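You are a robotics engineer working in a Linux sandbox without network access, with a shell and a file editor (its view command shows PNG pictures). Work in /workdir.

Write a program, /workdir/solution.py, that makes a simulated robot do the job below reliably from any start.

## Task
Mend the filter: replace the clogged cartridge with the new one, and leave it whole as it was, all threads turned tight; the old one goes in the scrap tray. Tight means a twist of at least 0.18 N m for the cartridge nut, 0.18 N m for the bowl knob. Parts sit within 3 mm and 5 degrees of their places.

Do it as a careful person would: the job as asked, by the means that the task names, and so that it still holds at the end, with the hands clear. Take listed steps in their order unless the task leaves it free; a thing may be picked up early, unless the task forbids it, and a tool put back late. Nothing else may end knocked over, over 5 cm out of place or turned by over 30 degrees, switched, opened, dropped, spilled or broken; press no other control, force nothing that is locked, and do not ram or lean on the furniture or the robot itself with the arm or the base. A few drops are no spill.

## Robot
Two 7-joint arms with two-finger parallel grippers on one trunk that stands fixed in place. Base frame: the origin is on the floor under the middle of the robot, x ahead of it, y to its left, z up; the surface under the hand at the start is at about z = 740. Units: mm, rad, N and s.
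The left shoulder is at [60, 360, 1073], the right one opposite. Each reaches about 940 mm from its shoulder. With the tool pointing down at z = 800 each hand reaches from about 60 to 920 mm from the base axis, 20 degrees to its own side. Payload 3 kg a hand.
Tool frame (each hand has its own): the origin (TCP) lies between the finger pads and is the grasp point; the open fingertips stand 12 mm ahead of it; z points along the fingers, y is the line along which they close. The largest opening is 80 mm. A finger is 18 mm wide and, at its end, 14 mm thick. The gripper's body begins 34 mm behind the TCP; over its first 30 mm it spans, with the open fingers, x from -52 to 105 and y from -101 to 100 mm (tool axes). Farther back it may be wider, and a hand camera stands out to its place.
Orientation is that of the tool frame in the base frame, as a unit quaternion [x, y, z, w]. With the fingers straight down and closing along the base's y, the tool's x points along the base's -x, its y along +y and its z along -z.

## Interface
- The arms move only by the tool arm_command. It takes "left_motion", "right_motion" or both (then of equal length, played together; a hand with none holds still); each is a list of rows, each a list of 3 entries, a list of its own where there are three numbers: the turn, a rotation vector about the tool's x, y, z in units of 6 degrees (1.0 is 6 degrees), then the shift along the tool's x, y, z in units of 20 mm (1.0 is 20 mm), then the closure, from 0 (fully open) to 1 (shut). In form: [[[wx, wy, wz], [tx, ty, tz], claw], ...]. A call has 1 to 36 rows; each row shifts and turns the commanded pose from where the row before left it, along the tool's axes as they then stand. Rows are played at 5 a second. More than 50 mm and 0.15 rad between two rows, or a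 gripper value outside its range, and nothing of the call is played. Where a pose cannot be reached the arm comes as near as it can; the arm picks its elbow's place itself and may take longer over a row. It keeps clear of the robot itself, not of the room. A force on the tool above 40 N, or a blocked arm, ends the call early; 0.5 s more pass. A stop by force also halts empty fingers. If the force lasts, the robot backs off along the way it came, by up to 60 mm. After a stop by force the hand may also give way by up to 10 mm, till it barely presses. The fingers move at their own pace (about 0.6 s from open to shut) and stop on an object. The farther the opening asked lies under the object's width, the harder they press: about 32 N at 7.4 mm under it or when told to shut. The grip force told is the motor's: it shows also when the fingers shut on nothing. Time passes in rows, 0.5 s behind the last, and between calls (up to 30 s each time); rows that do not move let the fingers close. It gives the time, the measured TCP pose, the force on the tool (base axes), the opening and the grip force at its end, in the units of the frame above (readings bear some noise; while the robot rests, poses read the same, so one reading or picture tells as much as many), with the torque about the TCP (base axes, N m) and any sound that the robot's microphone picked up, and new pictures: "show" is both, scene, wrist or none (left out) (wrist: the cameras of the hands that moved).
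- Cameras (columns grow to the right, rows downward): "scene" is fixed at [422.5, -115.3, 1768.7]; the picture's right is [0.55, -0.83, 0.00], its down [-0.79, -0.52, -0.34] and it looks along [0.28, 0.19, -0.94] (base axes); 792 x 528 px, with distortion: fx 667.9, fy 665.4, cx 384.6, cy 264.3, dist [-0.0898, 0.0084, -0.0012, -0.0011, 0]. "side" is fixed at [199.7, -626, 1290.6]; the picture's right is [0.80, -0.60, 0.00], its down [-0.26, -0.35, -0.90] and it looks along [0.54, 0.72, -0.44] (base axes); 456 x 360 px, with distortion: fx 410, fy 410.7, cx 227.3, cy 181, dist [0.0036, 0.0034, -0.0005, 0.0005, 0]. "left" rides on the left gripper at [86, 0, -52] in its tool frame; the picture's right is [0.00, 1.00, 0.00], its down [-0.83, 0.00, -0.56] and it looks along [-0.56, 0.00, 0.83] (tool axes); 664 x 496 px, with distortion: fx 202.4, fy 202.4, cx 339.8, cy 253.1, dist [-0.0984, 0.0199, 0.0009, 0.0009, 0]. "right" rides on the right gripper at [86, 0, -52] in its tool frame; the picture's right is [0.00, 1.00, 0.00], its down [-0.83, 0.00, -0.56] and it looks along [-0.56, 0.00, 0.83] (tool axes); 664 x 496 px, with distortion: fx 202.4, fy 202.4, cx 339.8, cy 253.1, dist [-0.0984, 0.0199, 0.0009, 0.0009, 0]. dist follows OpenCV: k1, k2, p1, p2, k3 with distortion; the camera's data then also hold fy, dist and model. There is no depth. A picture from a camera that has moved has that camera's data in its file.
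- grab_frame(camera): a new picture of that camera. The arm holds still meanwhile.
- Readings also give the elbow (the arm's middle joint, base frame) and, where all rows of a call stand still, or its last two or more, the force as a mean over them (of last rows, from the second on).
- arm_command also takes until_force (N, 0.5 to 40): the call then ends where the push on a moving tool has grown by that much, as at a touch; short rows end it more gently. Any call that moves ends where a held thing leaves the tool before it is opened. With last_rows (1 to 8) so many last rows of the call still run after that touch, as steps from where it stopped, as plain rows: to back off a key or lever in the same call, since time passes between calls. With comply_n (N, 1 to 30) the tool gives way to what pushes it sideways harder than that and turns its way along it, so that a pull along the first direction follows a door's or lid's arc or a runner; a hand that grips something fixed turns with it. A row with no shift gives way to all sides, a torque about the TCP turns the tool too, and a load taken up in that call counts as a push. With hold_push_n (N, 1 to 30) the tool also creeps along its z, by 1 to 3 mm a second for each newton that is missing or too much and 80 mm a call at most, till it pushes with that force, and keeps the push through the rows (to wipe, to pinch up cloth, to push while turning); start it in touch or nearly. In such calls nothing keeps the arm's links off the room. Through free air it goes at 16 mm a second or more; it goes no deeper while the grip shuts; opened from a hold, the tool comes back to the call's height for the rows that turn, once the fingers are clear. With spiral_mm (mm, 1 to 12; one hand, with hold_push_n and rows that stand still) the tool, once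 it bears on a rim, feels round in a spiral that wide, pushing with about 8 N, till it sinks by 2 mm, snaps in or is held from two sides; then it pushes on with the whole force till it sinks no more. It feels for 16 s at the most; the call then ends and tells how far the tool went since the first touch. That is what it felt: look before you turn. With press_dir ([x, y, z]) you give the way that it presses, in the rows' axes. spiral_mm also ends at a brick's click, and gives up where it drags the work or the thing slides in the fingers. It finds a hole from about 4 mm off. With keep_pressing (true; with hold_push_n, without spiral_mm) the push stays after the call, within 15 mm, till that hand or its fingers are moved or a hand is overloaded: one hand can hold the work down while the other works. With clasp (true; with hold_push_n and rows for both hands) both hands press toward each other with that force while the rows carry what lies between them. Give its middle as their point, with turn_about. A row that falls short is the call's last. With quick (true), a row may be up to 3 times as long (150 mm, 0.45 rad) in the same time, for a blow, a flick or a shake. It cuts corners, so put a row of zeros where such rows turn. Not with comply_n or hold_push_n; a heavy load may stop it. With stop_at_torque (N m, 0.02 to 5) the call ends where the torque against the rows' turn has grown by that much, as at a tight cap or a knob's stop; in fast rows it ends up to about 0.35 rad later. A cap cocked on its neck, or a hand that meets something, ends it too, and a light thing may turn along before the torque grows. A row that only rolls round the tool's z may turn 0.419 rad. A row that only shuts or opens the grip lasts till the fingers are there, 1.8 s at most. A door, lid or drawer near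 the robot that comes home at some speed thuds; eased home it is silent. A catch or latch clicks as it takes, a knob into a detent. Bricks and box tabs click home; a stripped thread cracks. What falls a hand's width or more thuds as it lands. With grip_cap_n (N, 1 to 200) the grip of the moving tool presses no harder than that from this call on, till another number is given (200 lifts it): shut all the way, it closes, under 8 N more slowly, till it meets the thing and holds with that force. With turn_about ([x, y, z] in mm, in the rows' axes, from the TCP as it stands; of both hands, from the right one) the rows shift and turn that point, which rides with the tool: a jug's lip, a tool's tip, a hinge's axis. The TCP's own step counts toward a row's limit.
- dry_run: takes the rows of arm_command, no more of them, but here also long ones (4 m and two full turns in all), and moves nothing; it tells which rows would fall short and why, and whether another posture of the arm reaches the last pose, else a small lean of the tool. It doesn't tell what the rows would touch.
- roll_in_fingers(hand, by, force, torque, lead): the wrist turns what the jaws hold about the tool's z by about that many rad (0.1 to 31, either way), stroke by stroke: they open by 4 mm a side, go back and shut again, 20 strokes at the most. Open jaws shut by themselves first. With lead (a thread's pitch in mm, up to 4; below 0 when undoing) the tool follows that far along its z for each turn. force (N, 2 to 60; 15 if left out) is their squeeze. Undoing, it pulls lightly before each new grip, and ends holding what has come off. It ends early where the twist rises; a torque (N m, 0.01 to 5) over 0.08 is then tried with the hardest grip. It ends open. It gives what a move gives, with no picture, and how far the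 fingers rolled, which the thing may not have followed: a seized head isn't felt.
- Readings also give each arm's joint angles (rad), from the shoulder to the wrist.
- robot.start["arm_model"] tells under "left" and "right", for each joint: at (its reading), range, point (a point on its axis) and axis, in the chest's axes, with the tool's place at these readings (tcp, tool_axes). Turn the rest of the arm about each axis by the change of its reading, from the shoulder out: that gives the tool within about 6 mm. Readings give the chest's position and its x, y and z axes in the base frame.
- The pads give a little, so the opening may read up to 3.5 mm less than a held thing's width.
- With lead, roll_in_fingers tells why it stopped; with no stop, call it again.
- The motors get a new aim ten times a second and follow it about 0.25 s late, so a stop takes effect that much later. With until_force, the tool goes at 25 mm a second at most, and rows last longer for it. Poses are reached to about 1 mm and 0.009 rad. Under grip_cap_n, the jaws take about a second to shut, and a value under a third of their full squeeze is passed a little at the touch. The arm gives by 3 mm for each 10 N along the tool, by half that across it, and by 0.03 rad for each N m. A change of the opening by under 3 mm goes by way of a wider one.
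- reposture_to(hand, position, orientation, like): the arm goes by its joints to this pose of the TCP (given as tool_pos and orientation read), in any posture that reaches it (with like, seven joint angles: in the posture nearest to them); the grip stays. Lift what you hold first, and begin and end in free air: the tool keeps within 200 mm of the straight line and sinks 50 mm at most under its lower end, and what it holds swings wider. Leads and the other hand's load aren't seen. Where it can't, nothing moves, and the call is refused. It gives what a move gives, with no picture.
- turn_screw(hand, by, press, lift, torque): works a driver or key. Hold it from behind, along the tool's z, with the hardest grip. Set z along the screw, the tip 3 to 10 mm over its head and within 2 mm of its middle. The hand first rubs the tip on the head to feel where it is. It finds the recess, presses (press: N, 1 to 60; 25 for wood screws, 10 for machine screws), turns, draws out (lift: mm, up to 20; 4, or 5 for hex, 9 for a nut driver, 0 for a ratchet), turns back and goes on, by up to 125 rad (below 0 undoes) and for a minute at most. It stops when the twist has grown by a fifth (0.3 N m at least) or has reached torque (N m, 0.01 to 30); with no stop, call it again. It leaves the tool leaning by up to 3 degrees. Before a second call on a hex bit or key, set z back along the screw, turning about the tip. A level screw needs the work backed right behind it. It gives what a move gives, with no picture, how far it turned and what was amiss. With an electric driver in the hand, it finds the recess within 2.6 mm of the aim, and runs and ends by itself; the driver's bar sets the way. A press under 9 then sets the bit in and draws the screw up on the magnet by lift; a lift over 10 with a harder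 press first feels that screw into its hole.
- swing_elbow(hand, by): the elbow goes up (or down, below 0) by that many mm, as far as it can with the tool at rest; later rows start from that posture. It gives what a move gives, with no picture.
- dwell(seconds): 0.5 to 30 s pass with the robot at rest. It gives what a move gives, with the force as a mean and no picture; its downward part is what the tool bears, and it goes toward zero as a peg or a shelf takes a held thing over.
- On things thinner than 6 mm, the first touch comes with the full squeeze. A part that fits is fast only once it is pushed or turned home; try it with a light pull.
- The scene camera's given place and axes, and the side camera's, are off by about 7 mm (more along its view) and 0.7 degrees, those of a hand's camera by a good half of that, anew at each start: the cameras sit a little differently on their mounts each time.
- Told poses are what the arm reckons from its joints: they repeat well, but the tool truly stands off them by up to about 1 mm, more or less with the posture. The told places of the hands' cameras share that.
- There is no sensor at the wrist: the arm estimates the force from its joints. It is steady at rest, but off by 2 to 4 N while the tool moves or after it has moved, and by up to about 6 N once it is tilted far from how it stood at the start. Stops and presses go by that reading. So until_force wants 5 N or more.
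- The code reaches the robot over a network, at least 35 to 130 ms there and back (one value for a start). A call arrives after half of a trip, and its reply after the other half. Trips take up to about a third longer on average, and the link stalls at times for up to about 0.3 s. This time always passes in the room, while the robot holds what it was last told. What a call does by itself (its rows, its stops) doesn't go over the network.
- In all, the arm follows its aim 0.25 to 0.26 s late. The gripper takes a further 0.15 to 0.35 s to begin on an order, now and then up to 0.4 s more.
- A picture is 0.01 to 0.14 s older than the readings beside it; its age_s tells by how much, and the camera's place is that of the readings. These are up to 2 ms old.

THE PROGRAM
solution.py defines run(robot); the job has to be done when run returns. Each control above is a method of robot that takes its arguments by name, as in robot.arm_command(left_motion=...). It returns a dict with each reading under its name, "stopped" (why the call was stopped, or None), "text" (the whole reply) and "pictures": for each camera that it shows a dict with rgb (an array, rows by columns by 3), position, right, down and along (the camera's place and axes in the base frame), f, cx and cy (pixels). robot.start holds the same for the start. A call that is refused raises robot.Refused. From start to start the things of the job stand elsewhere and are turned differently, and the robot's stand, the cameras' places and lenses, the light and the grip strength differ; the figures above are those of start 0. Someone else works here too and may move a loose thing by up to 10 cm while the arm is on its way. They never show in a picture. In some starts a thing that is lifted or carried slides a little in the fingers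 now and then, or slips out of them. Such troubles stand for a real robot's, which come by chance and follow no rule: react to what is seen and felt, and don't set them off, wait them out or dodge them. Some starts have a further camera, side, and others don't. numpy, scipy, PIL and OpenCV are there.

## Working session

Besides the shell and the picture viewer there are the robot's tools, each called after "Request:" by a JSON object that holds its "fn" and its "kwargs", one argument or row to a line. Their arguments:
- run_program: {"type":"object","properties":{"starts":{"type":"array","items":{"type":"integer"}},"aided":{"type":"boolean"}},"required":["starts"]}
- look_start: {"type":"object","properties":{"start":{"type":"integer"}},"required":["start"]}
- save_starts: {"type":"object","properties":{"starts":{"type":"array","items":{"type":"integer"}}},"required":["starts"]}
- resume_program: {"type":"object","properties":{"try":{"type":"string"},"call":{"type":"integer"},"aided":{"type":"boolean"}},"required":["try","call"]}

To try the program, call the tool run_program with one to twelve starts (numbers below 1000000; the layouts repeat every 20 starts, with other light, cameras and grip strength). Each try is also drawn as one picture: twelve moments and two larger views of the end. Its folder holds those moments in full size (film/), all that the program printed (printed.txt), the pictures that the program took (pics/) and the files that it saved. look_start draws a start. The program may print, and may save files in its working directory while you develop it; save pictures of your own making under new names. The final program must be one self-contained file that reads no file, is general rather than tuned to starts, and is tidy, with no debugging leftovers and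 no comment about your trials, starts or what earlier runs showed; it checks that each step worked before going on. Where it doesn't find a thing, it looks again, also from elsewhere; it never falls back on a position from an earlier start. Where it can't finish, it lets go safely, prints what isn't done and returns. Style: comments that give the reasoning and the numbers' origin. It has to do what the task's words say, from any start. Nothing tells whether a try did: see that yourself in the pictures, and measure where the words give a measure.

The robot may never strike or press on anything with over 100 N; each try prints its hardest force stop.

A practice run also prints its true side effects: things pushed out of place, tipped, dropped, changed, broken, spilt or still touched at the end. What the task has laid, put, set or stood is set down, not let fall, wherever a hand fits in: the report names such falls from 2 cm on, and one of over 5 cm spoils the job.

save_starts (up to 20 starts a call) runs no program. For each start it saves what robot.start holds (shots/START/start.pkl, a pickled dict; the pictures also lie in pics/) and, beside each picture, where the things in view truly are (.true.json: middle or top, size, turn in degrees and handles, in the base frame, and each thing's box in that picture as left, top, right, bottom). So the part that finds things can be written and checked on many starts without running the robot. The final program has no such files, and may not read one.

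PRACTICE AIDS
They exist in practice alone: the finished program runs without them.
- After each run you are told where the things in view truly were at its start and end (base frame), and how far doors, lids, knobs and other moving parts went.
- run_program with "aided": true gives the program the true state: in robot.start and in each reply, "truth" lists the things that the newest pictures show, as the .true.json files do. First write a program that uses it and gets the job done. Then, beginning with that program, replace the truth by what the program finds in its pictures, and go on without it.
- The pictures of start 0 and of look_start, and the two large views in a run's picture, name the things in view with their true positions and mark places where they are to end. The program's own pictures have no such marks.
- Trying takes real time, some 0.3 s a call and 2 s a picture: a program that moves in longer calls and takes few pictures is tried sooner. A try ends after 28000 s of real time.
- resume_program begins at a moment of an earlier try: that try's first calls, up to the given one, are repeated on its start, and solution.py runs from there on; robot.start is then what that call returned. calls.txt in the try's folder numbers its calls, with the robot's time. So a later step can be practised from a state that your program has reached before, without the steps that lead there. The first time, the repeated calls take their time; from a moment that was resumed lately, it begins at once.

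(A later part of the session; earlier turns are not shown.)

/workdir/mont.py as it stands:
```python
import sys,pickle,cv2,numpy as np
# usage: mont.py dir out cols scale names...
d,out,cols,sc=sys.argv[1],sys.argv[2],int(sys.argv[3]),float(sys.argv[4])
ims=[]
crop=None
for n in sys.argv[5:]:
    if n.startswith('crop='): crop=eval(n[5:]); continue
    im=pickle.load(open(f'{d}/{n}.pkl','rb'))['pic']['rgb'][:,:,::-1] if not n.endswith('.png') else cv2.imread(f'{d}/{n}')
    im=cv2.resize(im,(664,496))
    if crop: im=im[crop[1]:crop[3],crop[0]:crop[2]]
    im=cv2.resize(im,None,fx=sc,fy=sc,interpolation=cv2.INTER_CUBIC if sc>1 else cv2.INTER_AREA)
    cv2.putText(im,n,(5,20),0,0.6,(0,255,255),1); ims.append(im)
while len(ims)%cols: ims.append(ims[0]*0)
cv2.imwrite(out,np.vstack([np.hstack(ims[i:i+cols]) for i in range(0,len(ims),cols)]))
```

```bash
cd /workdir; for r in 010 011; do echo == $r; grep -v '^snap' runs/${r}_start0/printed.txt | cut -c1-300 | head -50; done; python3 -c "
import pickle,json,numpy as np
for i in range(20):
    d=pickle.load(open(f'shots/{i}/start.pkl','rb'))
    T={}
    import glob
    for f in glob.glob(f'shots/{i}/pics/*.true.json'):
        for t in json.load(open(f))['things']:
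            if 'centre' in t: T[t['name']]=t
    print(i,d['pictures']['scene']['position'],d['left_tool_pos'],d['right_tool_pos'],[T[k]['centre'][:2] for k in ('bowl knob','new cartridge','filter leaflet')],T['filter leaflet']['yaw'])
"
```

```text
== 010
[786.1] go[700.0, 20.0, 846.0]: p [700.4, 19.6, 845.8] rpy [0.001, -0.001, 1.605] F [-1.3, 0.8, -0.3] M [0.01, -0.13, -0.17] open 51.7 0.1 q7 -0.927 
[787.0] go[700.0, 20.0, 843.6]: p [699.8, 20.5, 844.0] rpy [0.001, -0.001, 1.602] F [-0.9, 1.3, -0.1] M [-0.03, -0.15, -0.02] open 51.7 0.1 q7 -0.925 
[789.1] grip: p [700.1, 20.5, 844.1] rpy [-0.0, -0.003, 1.593] F [-0.5, 1.0, 0.3] M [-0.15, 0.11, -0.17] open 28.0 32.3 q7 -0.916 
[790.3] tw: p [700.1, 20.1, 844.0] rpy [0.001, -0.001, 1.537] F [-0.2, 0.2, -1.2] M [0.08, -0.28, -0.24] open 27.7 32.2 q7 -0.864 
[791.6] tw: p [700.1, 20.6, 844.0] rpy [0.001, -0.001, 1.489] F [1.5, 0.9, -0.6] M [-0.01, 0.01, 0.13] open 27.7 31.7 q7 -0.819 
[792.8] tw: p [700.1, 20.7, 844.0] rpy [0.0, -0.003, 1.428] F [0.6, -0.3, -0.6] M [0.13, -0.23, 0.31] open 27.7 32.3 q7 -0.763 
[794.1] tw: p [700.2, 20.8, 844.0] rpy [0.0, -0.003, 1.367] F [0.3, -1.5, -0.2] M [0.26, 0.15, 0.29] open 27.7 32.0 q7 -0.707 
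[795.3] tw: p [700.2, 20.8, 844.0] rpy [0.002, -0.001, 1.307] F [1.3, 0.5, -0.2] M [0.1, 0.15, 0.11] open 28.0 31.9 q7 -0.651 
[796.6] tw: p [700.2, 20.9, 844.0] rpy [-0.001, -0.002, 1.25] F [0.9, -0.6, 1.1] M [0.21, 0.22, 0.19] open 28.1 31.6 q7 -0.599 
[797.8] tw: p [700.2, 20.6, 844.0] rpy [-0.001, -0.002, 1.181] F [1.4, -0.9, -1.4] M [0.26, -0.04, -0.12] open 28.4 31.8 q7 -0.536 
[799.1] tw: p [700.3, 20.8, 844.0] rpy [-0.001, -0.002, 1.12] F [1.8, 0.8, -0.2] M [0.18, 0.21, -0.14] open 28.4 32.6 q7 -0.48 
[800.3] tw: p [700.5, 20.6, 844.0] rpy [-0.001, -0.002, 1.059] F [0.6, 1.3, 0.1] M [0.03, 0.13, 0.0] open 28.3 31.8 q7 -0.424 
[801.6] tw: p [700.2, 20.0, 843.8] rpy [-0.0, -0.004, 1.002] F [2.9, 2.1, -1.0] M [-0.06, 0.11, -0.19] open 28.1 33.0 q7 -0.37 
[803.4] grip: p [699.6, 20.7, 843.9] rpy [0.001, -0.003, 0.999] F [0.1, 0.5, -0.4] M [0.15, -0.02, -0.07] open 52.1 0.1 q7 -0.368 
[805.2] go[700.0, 20.0, 846.0]: p [700.4, 19.9, 847.0] rpy [-0.005, 0.497, 1.597] F [0.5, 0.6, 0.7] M [-0.07, -0.13, -0.07] open 52.1 0.0 q7 -0.85 
[806.1] go[700.0, 20.0, 841.5]: p [700.1, 19.6, 841.3] rpy [0.003, 0.502, 1.601] F [-0.8, -0.7, 0.2] M [0.06, -0.12, 0.08] open 52.1 0.0 q7 -0.859 
[808.0] grip: p [700.3, 19.8, 842.3] rpy [0.002, 0.505, 1.596] F [-1.4, -2.9, 4.8] M [0.17, 0.06, 0.02] open 28.4 31.7 q7 -0.857 
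[809.2] tw: p [700.3, 20.1, 842.4] rpy [0.001, 0.503, 1.54] F [4.5, 2.1, 1.1] M [0.03, 0.08, -0.12] open 28.3 32.4 q7 -0.853 
[810.1] tw: p [700.3, 20.1, 842.3] rpy [-0.0, 0.5, 1.536] F [4.0, 1.7, 2.4] M [0.04, -0.03, 0.03] open 28.1 32.1 q7 -0.846 
      > right hand out of reach, approached as far as the arm can: row 1 (row 1: the arm is stretched; short by 1.0 mm and 0.052 rad)
[811.3] tw: p [700.2, 19.9, 842.3] rpy [-0.007, 0.499, 1.517] F [15.5, 8.5, 0.0] M [0.11, -0.14, -0.08] open 28.1 32.3 q7 -0.85 
[812.6] tw: p [700.1, 19.5, 842.4] rpy [-0.011, 0.496, 1.486] F [20.7, 11.7, -0.3] M [0.0, -0.02, -0.21] open 28.1 31.7 q7 -0.843 
[813.8] tw: p [700.0, 18.5, 842.3] rpy [-0.014, 0.496, 1.474] F [23.3, 10.5, -0.9] M [-0.05, -0.27, -0.32] open 28.0 32.0 q7 -0.834 
[815.0] tw: p [699.4, 17.6, 842.5] rpy [-0.02, 0.496, 1.452] F [26.8, 11.2, -1.3] M [0.08, -0.21, -0.21] open 27.9 32.2 q7 -0.815 
[815.9] tw: p [699.4, 17.4, 842.5] rpy [-0.017, 0.488, 1.444] F [30.0, 13.0, -0.7] M [0.05, -0.13, -0.14] open 27.9 32.3 q7 -0.808 
      > right hand out of reach, approached as far as the arm can: row 1 (row 1: the arm is stretched; short by 0.0 mm and 0.052 rad)
[817.1] tw: p [699.2, 15.5, 843.1] rpy [-0.019, 0.493, 1.432] F [27.8, 9.7, -0.2] M [-0.02, -0.06, -0.18] open 27.7 32.5 q7 -0.799 
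[818.4] tw: p [699.1, 15.2, 843.1] rpy [-0.019, 0.489, 1.414] F [31.3, 12.6, -0.2] M [-0.16, -0.11, -0.04] open 27.7 32.1 q7 -0.789 
[819.6] tw: p [698.9, 14.3, 843.3] rpy [-0.026, 0.488, 1.398] F [31.9, 13.0, -0.4] M [-0.22, -0.05, -0.02] open 27.7 32.1 q7 -0.777 
[822.5] grip: p [699.0, 14.2, 843.3] rpy [-0.027, 0.484, 1.398] F [-0.4, 1.2, -0.5] M [-0.29, 0.01, -0.03] open 51.7 0.1 q7 -0.777 
== 011
{'stopped': None, 'text': 'every row is in reach', 'every row is in reach': '', 'truth': [{'name': 'new cartridge', 'centre': [702.0, 300.0, 766.0], 'size': [55.0, 55.0, 52.0], 'yaw': 88.0, 'tilt': 0, 'foot_top_z': [740.0, 792.0]}, {'name': 'filter bowl', 'centre': [700.0, 20.0, 818.0], 'size': [85.
(400, 150) -3.5 every row is in reach
(400, 150) -3.14 every row is in reach
(400, 150) -2.8 every row is in reach
(400, 150) -2.4 every row is in reach
(400, 150) -2.0 every row is in reach
(400, 150) -1.6 every row is in reach
(400, 150) 1.2 every row is in reach
(400, 150) 1.6 every row is in reach
(400, 150) 1.9 every row is in reach
(455, 135) -3.5 every row is in reach
(455, 135) -3.14 every row is in reach
(455, 135) -2.8 every row is in reach
(455, 135) -2.4 every row is in reach
(455, 135) -2.0 every row is in reach
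(455, 135) -1.6 every row is in reach
(455, 135) 1.2 every row is in reach
(455, 135) 1.6 every row is in reach
(455, 135) 1.9 every row is in reach
(550, 0) -3.5 every row is in reach
(550, 0) -3.14 every row is in reach
(550, 0) -2.8 every row is in reach
(550, 0) -2.4 every row is in reach
(550, 0) -2.0 every row is in reach
(550, 0) -1.6 every row is in reach
(550, 0) 1.2 every row is in reach
(550, 0) 1.6 every row is in reach
(550, 0) 1.9 every row is in reach
(649, 87) -3.5 every row is in reach
(649, 87) -3.14 every row is in reach
(649, 87) -2.8 every row is in reach
(649, 87) -2.4 every row is in reach
(649, 87) -2.0 every row is in reach
(649, 87) -1.6 every row is in reach
(649, 87) 1.2 every row is in reach
(649, 87) 1.6 every row is in reach
(649, 87) 1.9 every row is in reach
(750, -80) -3.5 every row is in reach
(750, -80) -3.14 every row is in reach
(750, -80) -2.8 every row is in reach
(750, -80) -2.4 left hand would fall short: row 4, 5 (row 4: the arm would meet the other arm; short by 103.0 mm and 0.768 rad; another posture of the arm reaches the last pose)
(750, -80) -2.0 left hand would fall short: row 3, 4, 5 (row 3: the arm would meet the other arm; short by 10.0 mm and 0.07 rad; another posture of the arm reaches the last pose)
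(750, -80) -1.6 left hand would fall short: row 3, 4 (row 3: the arm would meet the other arm; short by 97.0 mm and 0.541 rad; no clear posture reaches the last pose from here; it does with the tool turned by [-0.227, -0.349, 
(750, -80) 1.2 left hand would fall short: row 1, 2 (row 1: the arm is stretched; short by 105.0 mm and 0.244 rad; no clear posture reaches the last pose from here)
(750, -80) 1.6 left hand would fall short: row 2, 3 (row 2: the arm is stretched; short by 42.0 mm and 0.122 rad; no clear posture reaches the last pose from here; it does with the tool turned by [-0.209, -0.349, 0.314] rad a
(750, -80) 1.9 every row is in reach
(820, 229) -3.5 every row is in reach
(820, 229) -3.14 every row is in reach
(820, 229) -2.8 every row is in reach
(820, 229) -2.4 every row is in reach
0 [ 422.5 -115.3 1768.7] [609.2, 278.1, 1080.4] [656.7, -226.6, 1072.4] [[700.0, 20.0], [702.0, 300.0], [957.0, -31.0]] -80.0Traceback (most recent call last):
  File "<string>", line 10, in <module>
    print(i,d['pictures']['scene']['position'],d['left_tool_pos'],d['right_tool_pos'],[T[k]['centre'][:2] for k in ('bowl knob','new cartridge','filter leaflet')],T['filter leaflet']['yaw'])
                                                                                       ~^^^
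KeyError: 'filter leaflet'
```

```bash
cd /workdir; python3 -c "
import pickle,json,numpy as np
for i in range(20):
    d=pickle.load(open(f'shots/{i}/start.pkl','rb'))
    T={}
    import glob
    for f in glob.glob(f'shots/{i}/pics/*.true.json'):
        for t in json.load(open(f))['things']:
            if 'centre' in t: T[t['name']]=t
    print(i,d['pictures']['scene']['position'],d['left_tool_pos'],d['right_tool_pos'],[T.get(k,{}).get('centre',[0,0])[:2] for k in ('bowl knob','new cartridge','filter leaflet')],T.get('filter leaflet',{}).get('yaw'))
"; grep -v '^snap' runs/008_start0/printed.txt | cut -c1-300 | head -70;  grep -v '^snap' runs/009_start0/printed.txt | cut -c1-400 | head -40
```

```text
0 [ 422.5 -115.3 1768.7] [609.2, 278.1, 1080.4] [656.7, -226.6, 1072.4] [[700.0, 20.0], [702.0, 300.0], [957.0, -31.0]] -80.0
1 [ 356.    61.7 1745.7] [639.9, 205.8, 1156.2] [517.8, -315.6, 1072.8] [[650.0, -80.0], [595.0, 28.0], [0, 0]] None
2 [ 307.7 -354.5 2081.6] [604.9, 200.7, 1079.4] [532.8, -307.2, 1132.1] [[650.0, -80.0], [699.0, 123.0], [0, 0]] None
3 [ 454.2 -258.7 1743.4] [636.2, 139.5, 1074.4] [504.8, -265.9, 1074.0] [[650.0, -80.0], [677.0, 25.0], [0, 0]] None
4 [ 305.7   57.  1748.3] [645.5, 213.3, 1127.8] [569.9, -231.5, 1092.0] [[600.0, -30.0], [587.0, 195.0], [877.0, -72.0]] -88.0
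5 [ 280.5 -173.4 2088.7] [620.1, 102.9, 1083.7] [531.2, -373.7, 1149.6] [[700.0, -80.0], [649.0, 105.0], [0, 0]] None
6 [ 570.6   22.6 1787.4] [617.9, 202.2, 1106.8] [590.6, -284.2, 1082.8] [[750.0, 20.0], [820.0, 229.0], [0, 0]] None
7 [ 407.5   31.6 1736.5] [629.3, 189.3, 1144.8] [522.4, -252.1, 1159.0] [[700.0, -80.0], [763.0, 67.0], [0, 0]] None
8 [ 451.6 -174.9 1734.6] [568.2, 133.6, 1161.4] [550.7, -379.6, 1139.1] [[750.0, -80.0], [698.0, 46.0], [0, 0]] None
9 [ 205.7  144.3 1735.8] [626.9, 281.8, 1098.0] [558.6, -204.2, 1097.6] [[550.0, 70.0], [515.0, 290.0], [804.0, -9.0]] -97.0
10 [ 761.   -97.9 1819.5] [480.0, 220.8, 1130.7] [489.7, -171.4, 1087.9] [[650.0, 20.0], [595.0, 359.0], [0, 0]] None
11 [ 254.8  127.2 1722.8] [579.9, 210.2, 1147.0] [511.8, -193.2, 1128.8] [[600.0, 20.0], [498.0, 187.0], [0, 0]] None
12 [ 616.3 -188.5 1785.8] [537.4, 167.5, 1159.4] [603.4, -340.6, 1139.6] [[550.0, -30.0], [649.0, 87.0], [0, 0]] None
13 [ 101.5 -143.  2111.8] [406.3, 57.8, 1067.6] [464.8, -352.4, 1105.8] [[550.0, -80.0], [462.0, -31.0], [0, 0]] None
14 [ 560.4 -178.2 1755.2] [620.3, 97.6, 1136.9] [567.7, -365.5, 1105.8] [[650.0, -80.0], [688.0, 51.0], [0, 0]] None
15 [ 183.9  237.5 2154.7] [568.3, 251.6, 1078.3] [489.1, -175.6, 1147.1] [[550.0, 20.0], [455.0, 135.0], [891.0, 132.0]] -95.0
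16 [ 657.7 -194.  1805.3] [506.4, 110.8, 1133.9] [552.8, -262.7, 1171.2] [[750.0, -80.0], [694.0, 176.0], [0, 0]] None
17 [ 403.2   94.3 1746.2] [482.2, 227.9, 1162.3] [580.7, -231.8, 1131.6] [[700.0, 20.0], [738.0, 132.0], [0, 0]] None
18 [ 477.2   63.6 1864.8] [623.9, 218.7, 1071.2] [604.3, -286.8, 1149.2] [[700.0, 70.0], [551.0, 126.0], [0, 0]] None
19 [ 455.7   11.3 1779.7] [495.0, 227.2, 1101.8] [517.8, -268.2, 1070.3] [[700.0, 20.0], [756.0, 216.0], [0, 0]] None
[787.0] go[700.0, 20.0, 844.3]: p [701.0, 18.9, 844.6] rpy [-0.001, -0.002, 0.997] F [0.5, 0.9, -1.3] M [0.0, 0.0, 0.0] open 43.5 0.1 q7 -0.367 
[788.6] grip: p [700.1, 19.9, 844.4] rpy [-0.001, -0.002, 0.999] F [-1.9, 1.8, -0.4] M [-0.04, -0.06, -0.02] open 27.4 31.8 q7 -0.368 
[790.0] tw: p [700.0, 19.8, 844.4] rpy [-0.001, -0.002, 0.934] F [-1.3, 0.7, -1.0] M [-0.02, -0.15, 0.21] open 27.4 32.2 q7 -0.309 
[791.5] tw: p [700.1, 20.0, 844.4] rpy [0.002, -0.001, 0.856] F [2.0, 1.8, -0.6] M [-0.1, 0.09, 0.12] open 27.4 32.1 q7 -0.237 
[793.1] tw: p [700.0, 19.9, 844.4] rpy [-0.001, -0.002, 0.771] F [0.0, 0.0, -0.6] M [0.24, -0.08, 0.05] open 27.9 32.3 q7 -0.159 
[794.5] tw: p [700.0, 19.9, 844.4] rpy [0.001, -0.003, 0.692] F [-0.2, -0.1, -1.0] M [0.33, 0.03, 0.01] open 28.1 31.7 q7 -0.086 
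[796.1] tw: p [699.9, 19.9, 844.4] rpy [0.001, -0.003, 0.607] F [0.2, -0.4, 0.0] M [0.3, 0.08, -0.04] open 28.1 32.3 q7 -0.009 
[797.6] tw: p [699.9, 20.0, 844.4] rpy [0.001, -0.002, 0.526] F [0.6, -0.4, 0.5] M [0.11, -0.04, 0.0] open 28.0 32.5 q7 0.066 
[799.2] tw: p [699.9, 20.0, 844.3] rpy [0.004, -0.001, 0.44] F [-0.7, 1.7, 0.1] M [0.01, -0.14, -0.16] open 27.7 31.7 q7 0.143 
[800.6] tw: p [699.9, 20.0, 844.3] rpy [0.004, -0.003, 0.372] F [-0.5, 3.9, -0.4] M [0.03, 0.03, 0.1] open 27.4 32.0 q7 0.206 
[802.4] grip: p [700.2, 19.2, 844.5] rpy [0.004, -0.003, 0.364] F [0.3, 1.9, -0.1] M [-0.02, 0.0, -0.07] open 56.6 0.0 q7 0.213 
[803.6] go[700.0, 20.0, 930.0]: p [700.2, 20.7, 929.4] rpy [-0.004, -0.002, -0.002] F [0.6, 1.4, -0.9] M [0.01, 0.22, -0.11] open 56.6 0.1 q7 0.553 
[805.5] go[541.0, -29.0, 930.0]: p [540.6, -29.3, 931.0] rpy [0.004, 0.002, 0.0] F [1.3, 0.4, 0.1] M [0.09, 0.0, -0.25] open 56.6 0.1 q7 0.614 
[807.5] go[541.0, -29.0, 832.0]: p [541.7, -29.2, 832.4] rpy [-0.006, 0.0, 0.0] F [0.1, 0.8, 2.1] M [0.04, -0.02, 0.02] open 56.6 0.6 q7 0.635 
[809.3] grip: p [541.8, -29.4, 832.4] rpy [0.002, -0.002, -0.002] F [-0.7, 1.0, 3.1] M [-0.16, -0.12, -0.11] open 37.7 31.3 q7 0.63 
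[810.9] go[541.0, -29.0, 990.0]: p [541.2, -28.3, 989.8] rpy [-0.002, 0.004, -0.0] F [1.7, 0.4, -1.2] M [0.05, 0.05, -0.18] open 37.7 32.1 q7 0.614 
[812.5] go[700.0, 20.0, 990.0]: p [700.5, 20.5, 989.6] rpy [-0.002, 0.004, -0.0] F [-0.7, 1.4, -0.4] M [-0.11, -0.11, -0.04] open 37.7 31.7 q7 0.552 
[814.9] go[704.0, 20.0, 905.0]: p [704.3, 20.6, 905.7] rpy [-0.006, -0.008, 0.0] F [1.2, -0.7, -0.1] M [0.2, 0.08, -0.07] open 37.7 31.6 q7 0.557 
[817.1] go[704.0, 20.0, 857.0]: p [703.4, 20.7, 891.0] rpy [0.002, -0.002, -0.0] F [0.0, 0.9, 0.4] M [0.01, 0.0, -0.14] open 37.7 32.1 q7 0.552 STOP
      > stopped in row 8 (right hand): the force on the tool changed by as much as was asked
[818.3] go[702.5, 20.0, 905.0]: p [703.3, 19.5, 905.5] rpy [0.002, -0.004, -0.0] F [-0.2, -0.7, -1.7] M [0.15, 0.13, -0.03] open 37.7 32.1 q7 0.552 
[820.5] go[702.5, 20.0, 857.0]: p [701.7, 20.2, 888.0] rpy [0.002, -0.002, -0.0] F [-2.2, 0.4, -1.8] M [-0.07, -0.08, -0.12] open 37.7 32.3 q7 0.553 STOP
      > stopped in row 8 (right hand): the force on the tool changed by as much as was asked
[821.7] go[701.5, 20.0, 905.0]: p [703.1, 19.3, 906.2] rpy [-0.002, 0.004, -0.0] F [0.5, 0.1, -2.5] M [-0.04, 0.01, -0.13] open 37.7 32.6 q7 0.552 
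[824.1] go[701.5, 20.0, 857.0]: p [701.5, 20.3, 888.2] rpy [-0.002, 0.004, -0.0] F [0.9, 0.0, -1.5] M [0.21, 0.03, -0.04] open 37.7 31.9 q7 0.553 STOP
      > stopped in row 8 (right hand): the force on the tool changed by as much as was asked
[825.5] go[700.0, 20.0, 905.0]: p [700.0, 19.5, 905.7] rpy [0.002, -0.004, 0.002] F [1.5, 0.3, -2.7] M [0.16, 0.11, -0.08] open 37.7 32.3 q7 0.553 
[829.6] go[700.0, 20.0, 857.0]: p [700.7, 19.5, 862.7] rpy [-0.0, -0.002, 0.002] F [0.3, 0.5, 0.7] M [0.17, -0.06, 0.02] open 37.7 32.1 q7 0.555 STOP
      > stopped in row 17 (right hand): the force on the tool changed by as much as was asked
[831.0] grip: p [700.6, 19.5, 862.7] rpy [-0.0, -0.002, 0.002] F [0.5, 0.2, 0.8] M [0.19, 0.0, 0.06] open 55.7 0.1 q7 0.555 
[832.2] go[700.0, 20.0, 930.0]: p [699.8, 19.7, 929.9] rpy [-0.004, 0.002, 0.002] F [0.5, 0.9, 0.0] M [0.13, 0.13, -0.04] open 55.7 0.1 q7 0.553 
[834.4] go[540.0, -180.0, 930.0]: p [539.0, -179.6, 929.9] rpy [0.004, -0.006, -0.006] F [0.7, 1.6, 0.3] M [-0.16, 0.07, -0.1] open 55.7 0.0 q7 0.367 
[835.8] go[540.0, -180.0, 790.0]: p [539.7, -179.7, 789.7] rpy [-0.002, 0.006, 0.004] F [0.7, -1.2, 0.0] M [0.12, -0.12, 0.06] open 55.7 0.1 q7 0.365 
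[837.3] go[540.0, -180.0, 760.0]: p [539.9, -180.7, 760.4] rpy [-0.002, 0.004, 0.004] F [-0.8, 0.5, 1.5] M [0.15, -0.13, -0.17] open 55.7 0.1 q7 0.365 
[839.0] grip: p [539.8, -180.8, 760.4] rpy [-0.002, 0.004, -0.004] F [-1.1, 0.4, 0.2] M [0.13, -0.15, -0.22] open 32.9 32.2 q7 0.37 
[840.5] go[540.0, -180.0, 920.0]: p [539.0, -179.3, 919.1] rpy [-0.004, -0.002, 0.006] F [0.3, -0.1, -1.2] M [0.11, 0.03, -0.06] open 32.8 31.8 q7 0.363 
[842.5] go[700.0, 20.0, 920.0]: p [700.9, 20.1, 921.8] rpy [0.0, -0.008, -0.008] F [-2.1, -0.8, -1.4] M [0.09, -0.22, -0.09] open 32.8 31.8 q7 0.569 
[843.6] go[704.0, 20.0, 903.0]: p [704.1, 19.1, 902.7] rpy [0.004, 0.006, 0.002] F [-0.6, -0.7, 0.8] M [0.14, -0.08, -0.12] open 32.8 31.6 q7 0.552 
[846.3] go[704.0, 20.0, 885.0]: p [704.3, 19.3, 897.5] rpy [0.004, 0.006, 0.002] F [0.0, -0.9, 0.7] M [0.3, -0.04, -0.19] open 32.8 31.9 q7 0.552 STOP
      > stopped in row 10 (right hand): the force on the tool changed by as much as was asked
[847.3] go[703.0, 20.0, 903.0]: p [702.6, 19.9, 902.8] rpy [-0.004, 0.002, 0.002] F [-0.4, -0.3, -1.1] M [0.21, -0.08, -0.17] open 32.8 31.8 q7 0.559 
[849.8] go[703.0, 20.0, 885.0]: p [702.2, 20.2, 896.8] rpy [-0.0, -0.006, 0.002] F [-0.2, -0.3, 1.2] M [0.15, 0.09, -0.1] open 32.8 31.9 q7 0.559 STOP
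      > stopped in row 10 (right hand): the force on the tool changed by as much as was asked
[850.9] go[702.0, 20.0, 903.0]: p [702.1, 20.2, 902.7] rpy [-0.004, 0.002, -0.006] F [-0.7, 0.1, 0.2] M [0.14, -0.2, -0.2] open 32.8 32.0 q7 0.567 
[853.6] go[702.0, 20.0, 885.0]: p [702.1, 20.0, 896.8] rpy [-0.004, 0.002, 0.002] F [-0.4, -0.3, 1.5] M [0.07, 0.03, -0.07] open 32.8 32.1 q7 0.559 STOP
      > stopped in row 10 (right hand): the force on the tool changed by as much as was asked
[854.6] go[701.0, 20.0, 903.0]: p [701.1, 19.5, 902.7] rpy [-0.0, -0.006, 0.002] F [0.6, 1.3, 1.4] M [0.0, 0.01, -0.12] open 32.8 32.0 q7 0.559 
[857.8] go[701.0, 20.0, 885.0]: p [700.1, 20.0, 892.6] rpy [0.004, -0.002, -0.004] F [0.0, 0.2, 1.9] M [0.15, -0.05, -0.04] open 32.8 31.9 q7 0.564 STOP
      > stopped in row 13 (right hand): the force on the tool changed by as much as was asked
[859.0] go[700.0, 20.0, 903.0]: p [702.3, 19.4, 902.9] rpy [0.004, 0.0, -0.004] F [-1.4, 0.7, -0.5] M [-0.01, -0.27, -0.13] open 32.8 31.6 q7 0.56 
[862.1] go[700.0, 20.0, 885.0]: p [700.2, 20.1, 893.0] rpy [0.002, 0.004, 0.004] F [0.5, 0.3, 1.5] M [0.1, 0.19, -0.09] open 32.8 32.2 q7 0.557 STOP
      > stopped in row 13 (right hand): the force on the tool changed by as much as was asked
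[863.5] go[700.2, 20.1, 905.7]: p [699.3, 19.7, 907.4] rpy [-0.004, -0.004, 0.006] F [0.1, 0.7, -0.3] M [0.12, 0.07, -0.05] open 32.9 32.3 q7 0.557 
[864.4] go[703.0, 20.0, 903.0]: p [702.6, 19.8, 903.2] rpy [0.004, 0.006, -0.002] F [-5.5, -0.1, 5.5] M [-0.09, 0.16, -0.04] open 32.8 32.0 q7 0.555 
[866.6] go[703.0, 20.0, 885.0]: p [703.6, 19.9, 902.1] rpy [0.002, 0.002, -0.002] F [-0.2, 0.6, -0.5] M [0.09, -0.03, -0.1] open 32.8 31.7 q7 0.557 STOP
      > stopped in row 7 (right hand): the force on the tool changed by as much as was asked
[873.4] spiral: p [701.3, 20.1, 899.0] rpy [0.008, -0.004, -0.0] F [0.6, 0.8, 1.3] M [0.06, -0.01, -0.08] open 32.8 31.6 q7 0.557 STOP
      > the right tool went since the first touch: [-2.6, -0.2, -2.6] | stopped in row 2 (right hand): it sank and bears again, or is held from two sides; the commanded pose is now the measured one
[874.4] go[701.3, 20.1, 909.0]: p [701.6, 20.0, 912.4] rpy [0.006, 0.0, 0.0] F [-0.6, 0.0, 0.8] M [0.23, -0.1, -0.23] open 32.8 31.1 q7 0.557 
[875.5] go[698.5, 22.0, 903.0]: p [699.8, 20.8, 904.2] rpy [-0.006, -0.008, -0.002] F [3.4, -1.8, 6.9] M [0.08, -0.14, -0.07] open 32.8 31.5 q7 0.567 
[876.8] go[698.5, 22.0, 885.0]: p [700.7, 19.9, 901.1] rpy [-0.006, -0.006, -0.002] F [5.7, -1.8, -2.3] M [0.23, -0.19, -0.11] open 32.8 32.0 q7 0.565 STOP
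      > stopped in row 4 (right hand): the force on the tool changed by as much as was asked
[894.0] spiral: p [700.7, 20.0, 900.7] rpy [-0.01, -0.012, -0.078] F [-6.7, -2.8, 7.3] M [0.23, -0.09, -0.06] open 32.8 31.6 q7 0.639 
      > the right tool went since the first touch: [0.0, 0.0, -0.4]
[895.9] go[700.7, 20.0, 910.7]: p [701.9, 20.7, 904.3] rpy [-0.002, 0.002, -0.0] F [-0.7, -0.2, 0.9] M [0.0, 0.06, -0.07] open 32.8 31.7 q7 0.559 
[897.5] go[700.0, 20.0, 903.0]: p [699.8, 20.4, 905.2] rpy [-0.002, 0.002, -0.0] F [0.2, 0.5, -0.6] M [-0.02, 0.07, -0.13] open 32.8 31.6 q7 0.56 
[899.3] go[700.0, 20.0, 885.0]: p [700.7, 20.0, 901.2] rpy [-0.002, 0.0, 0.0] F [0.8, 0.8, 0.7] M [-0.07, 0.0, -0.1] open 32.8 31.7 q7 0.56 STOP
      > stopped in row 6 (right hand): the force on the tool changed by as much as was asked
[904.6] spiral: p [700.7, 20.0, 901.2] rpy [0.0, 0.0, 0.0] F [-0.3, 1.2, 2.0] M [0.0, -0.08, -0.11] open 32.8 31.4 q7 0.56 STOP
      > the right tool went since the first touch: [0.0, 0.0, 0.0] | stopped in row 2 (right hand): it sank and bears again, or is held from two sides; the commanded pose is now the measured one
[906.4] grip: p [700.7, 20.0, 901.2] rpy [0.0, 0.0, 0.0] F [0.3, 1.9, 1.3] M [-0.07, 0.01, -0.13] open 47.7 0.0 q7 0.56 
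[907.5] go[700.0, 20.0, 892.0]: p [700.4, 20.3, 891.9] rpy [0.0, 0.0, 0.0] F [1.4, 1.7, 0.3] M [0.03, 0.09, -0.03] open 47.7 0.1 q7 0.56 
[924.7] roll{'by': 3, 'force': 25, 'lead': 1}: p [699.9, 20.5, 891.1] rpy [0.0, 0.0, -0.911] F [0.3, 0.4, 0.3] M [0.0, -0.03, -0.17] open 51.0 0.0 q7 1.405 
      > fingers rolled: 3.002 | strokes: 2
[931.7] go[700.0, 20.0, 891.1]: p [700.2, 20.9, 891.3] rpy [0.002, -0.0, -2.877] F [0.0, -0.8, -0.6] M [0.35, -0.08, -0.16] open 47.9 0.1 q7 -2.616 
[933.4] grip: p [700.4, 20.1, 891.0] rpy [0.002, -0.0, -2.879] F [-0.2, -0.8, -1.1] M [0.31, -0.07, -0.13] open 32.8 31.8 q7 -2.613 
[937.2] stroke: p [700.1, 20.5, 890.4] rpy [0.0, 0.0, -1.096] F [1.2, 1.8, 0.8] M [-0.02, -0.01, -0.15] open 32.8 31.4 q7 1.569 
[938.5] grip: p [700.5, 20.1, 891.3] rpy [0.0, 0.0, -1.098] F [1.1, 1.7, -0.8] M [-0.19, 0.04, -0.09] open 47.7 0.0 q7 1.571 
[945.8] go[700.0, 20.0, 891.3]: p [700.9, 20.0, 891.3] rpy [-0.002, 0.0, -2.877] F [0.7, 1.4, 0.0] M [0.1, 0.07, -0.23] open 47.7 0.0 q7 -2.621 
[947.7] grip: p [700.8, 20.1, 891.2] rpy [-0.004, 0.001, -2.879] F [1.0, 0.8, 0.0] M [0.18, 0.15, -0.09] open 32.8 32.4 q7 -2.62 
[951.4] stroke: p [699.8, 20.6, 890.4] rpy [0.001, 0.003, -1.098] F [-0.4, -0.3, 1.0] M [-0.03, -0.23, -0.09] open 32.9 32.0 q7 1.571 
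[952.8] grip: p [699.8, 20.6, 890.4] rpy [0.001, 0.003, -1.098] F [-0.4, 0.3, 1.1] M [0.0, -0.13, -0.07] open 47.9 0.1 q7 1.569 
[960.0] go[700.0, 20.0, 890.4]: p [700.3, 20.3, 890.7] rpy [0.003, -0.006, -2.879] F [-1.0, 1.2, -0.5] M [-0.09, -0.1, -0.17] open 47.9 0.0 q7 -2.62 
[961.8] grip: p [700.6, 20.4, 890.8] rpy [0.002, -0.0, -2.883] F [-0.8, 0.9, -1.1] M [-0.11, -0.13, -0.16] open 32.9 32.0 q7 -2.616 
[965.4] stroke: p [700.0, 20.4, 890.2] rpy [0.0, 0.0, -1.106] F [3.1, 1.2, 0.9] M [0.08, 0.03, -0.15] open 32.9 32.6 q7 1.583 
[966.6] grip: p [700.1, 20.7, 891.6] rpy [0.0, 0.0, -1.103] F [-0.6, 0.6, -0.9] M [0.1, -0.11, -0.12] open 47.9 0.1 q7 1.581 
[973.9] go[700.0, 20.0, 891.6]: p [700.6, 20.3, 891.2] rpy [0.002, 0.002, -2.875] F [-0.3, 0.8, -0.3] M [0.04, -0.15, -0.16] open 47.9 0.0 q7 -2.618 
[975.7] grip: p [700.5, 20.4, 891.1] rpy [0.004, 0.001, -2.879] F [-0.1, 0.8, -0.5] M [0.08, -0.21, -0.13] open 32.8 31.5 q7 -2.615 
[980.1] stroke: p [700.1, 20.5, 890.4] rpy [0.002, 0.001, -1.094] F [0.5, 1.8, -0.9] M [0.06, -0.05, -0.07] open 32.8 31.8 q7 1.567 
[982.0] grip: p [700.4, 20.5, 890.6] rpy [0.0, 0.0, -1.094] F [0.1, 1.4, -0.5] M [-0.08, -0.05, -0.07] open 47.7 0.0 q7 1.567 
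[989.3] go[700.0, 20.0, 890.6]: p [700.6, 20.3, 890.9] rpy [0.004, -0.001, -2.883] F [0.3, 0.0, -1.3] M [0.16, 0.08, -0.16] open 47.7 0.1 q7 -2.615 
[991.1] grip: p [700.6, 20.3, 890.8] rpy [0.002, -0.002, -2.887] F [0.6, 0.1, -0.4] M [0.16, 0.16, -0.1] open 32.8 31.8 q7 -2.611 
```

```bash
cd /workdir; python3 mont.py runs v/m.png 3 1 006_start0/a0 006_start0/a4 006_start0/a7 006_start0/a10 007_start0/a0 007_start0/a1 007_start0/a2 007_start0/b0 006_start0/a11
```

```text
(no output)
```

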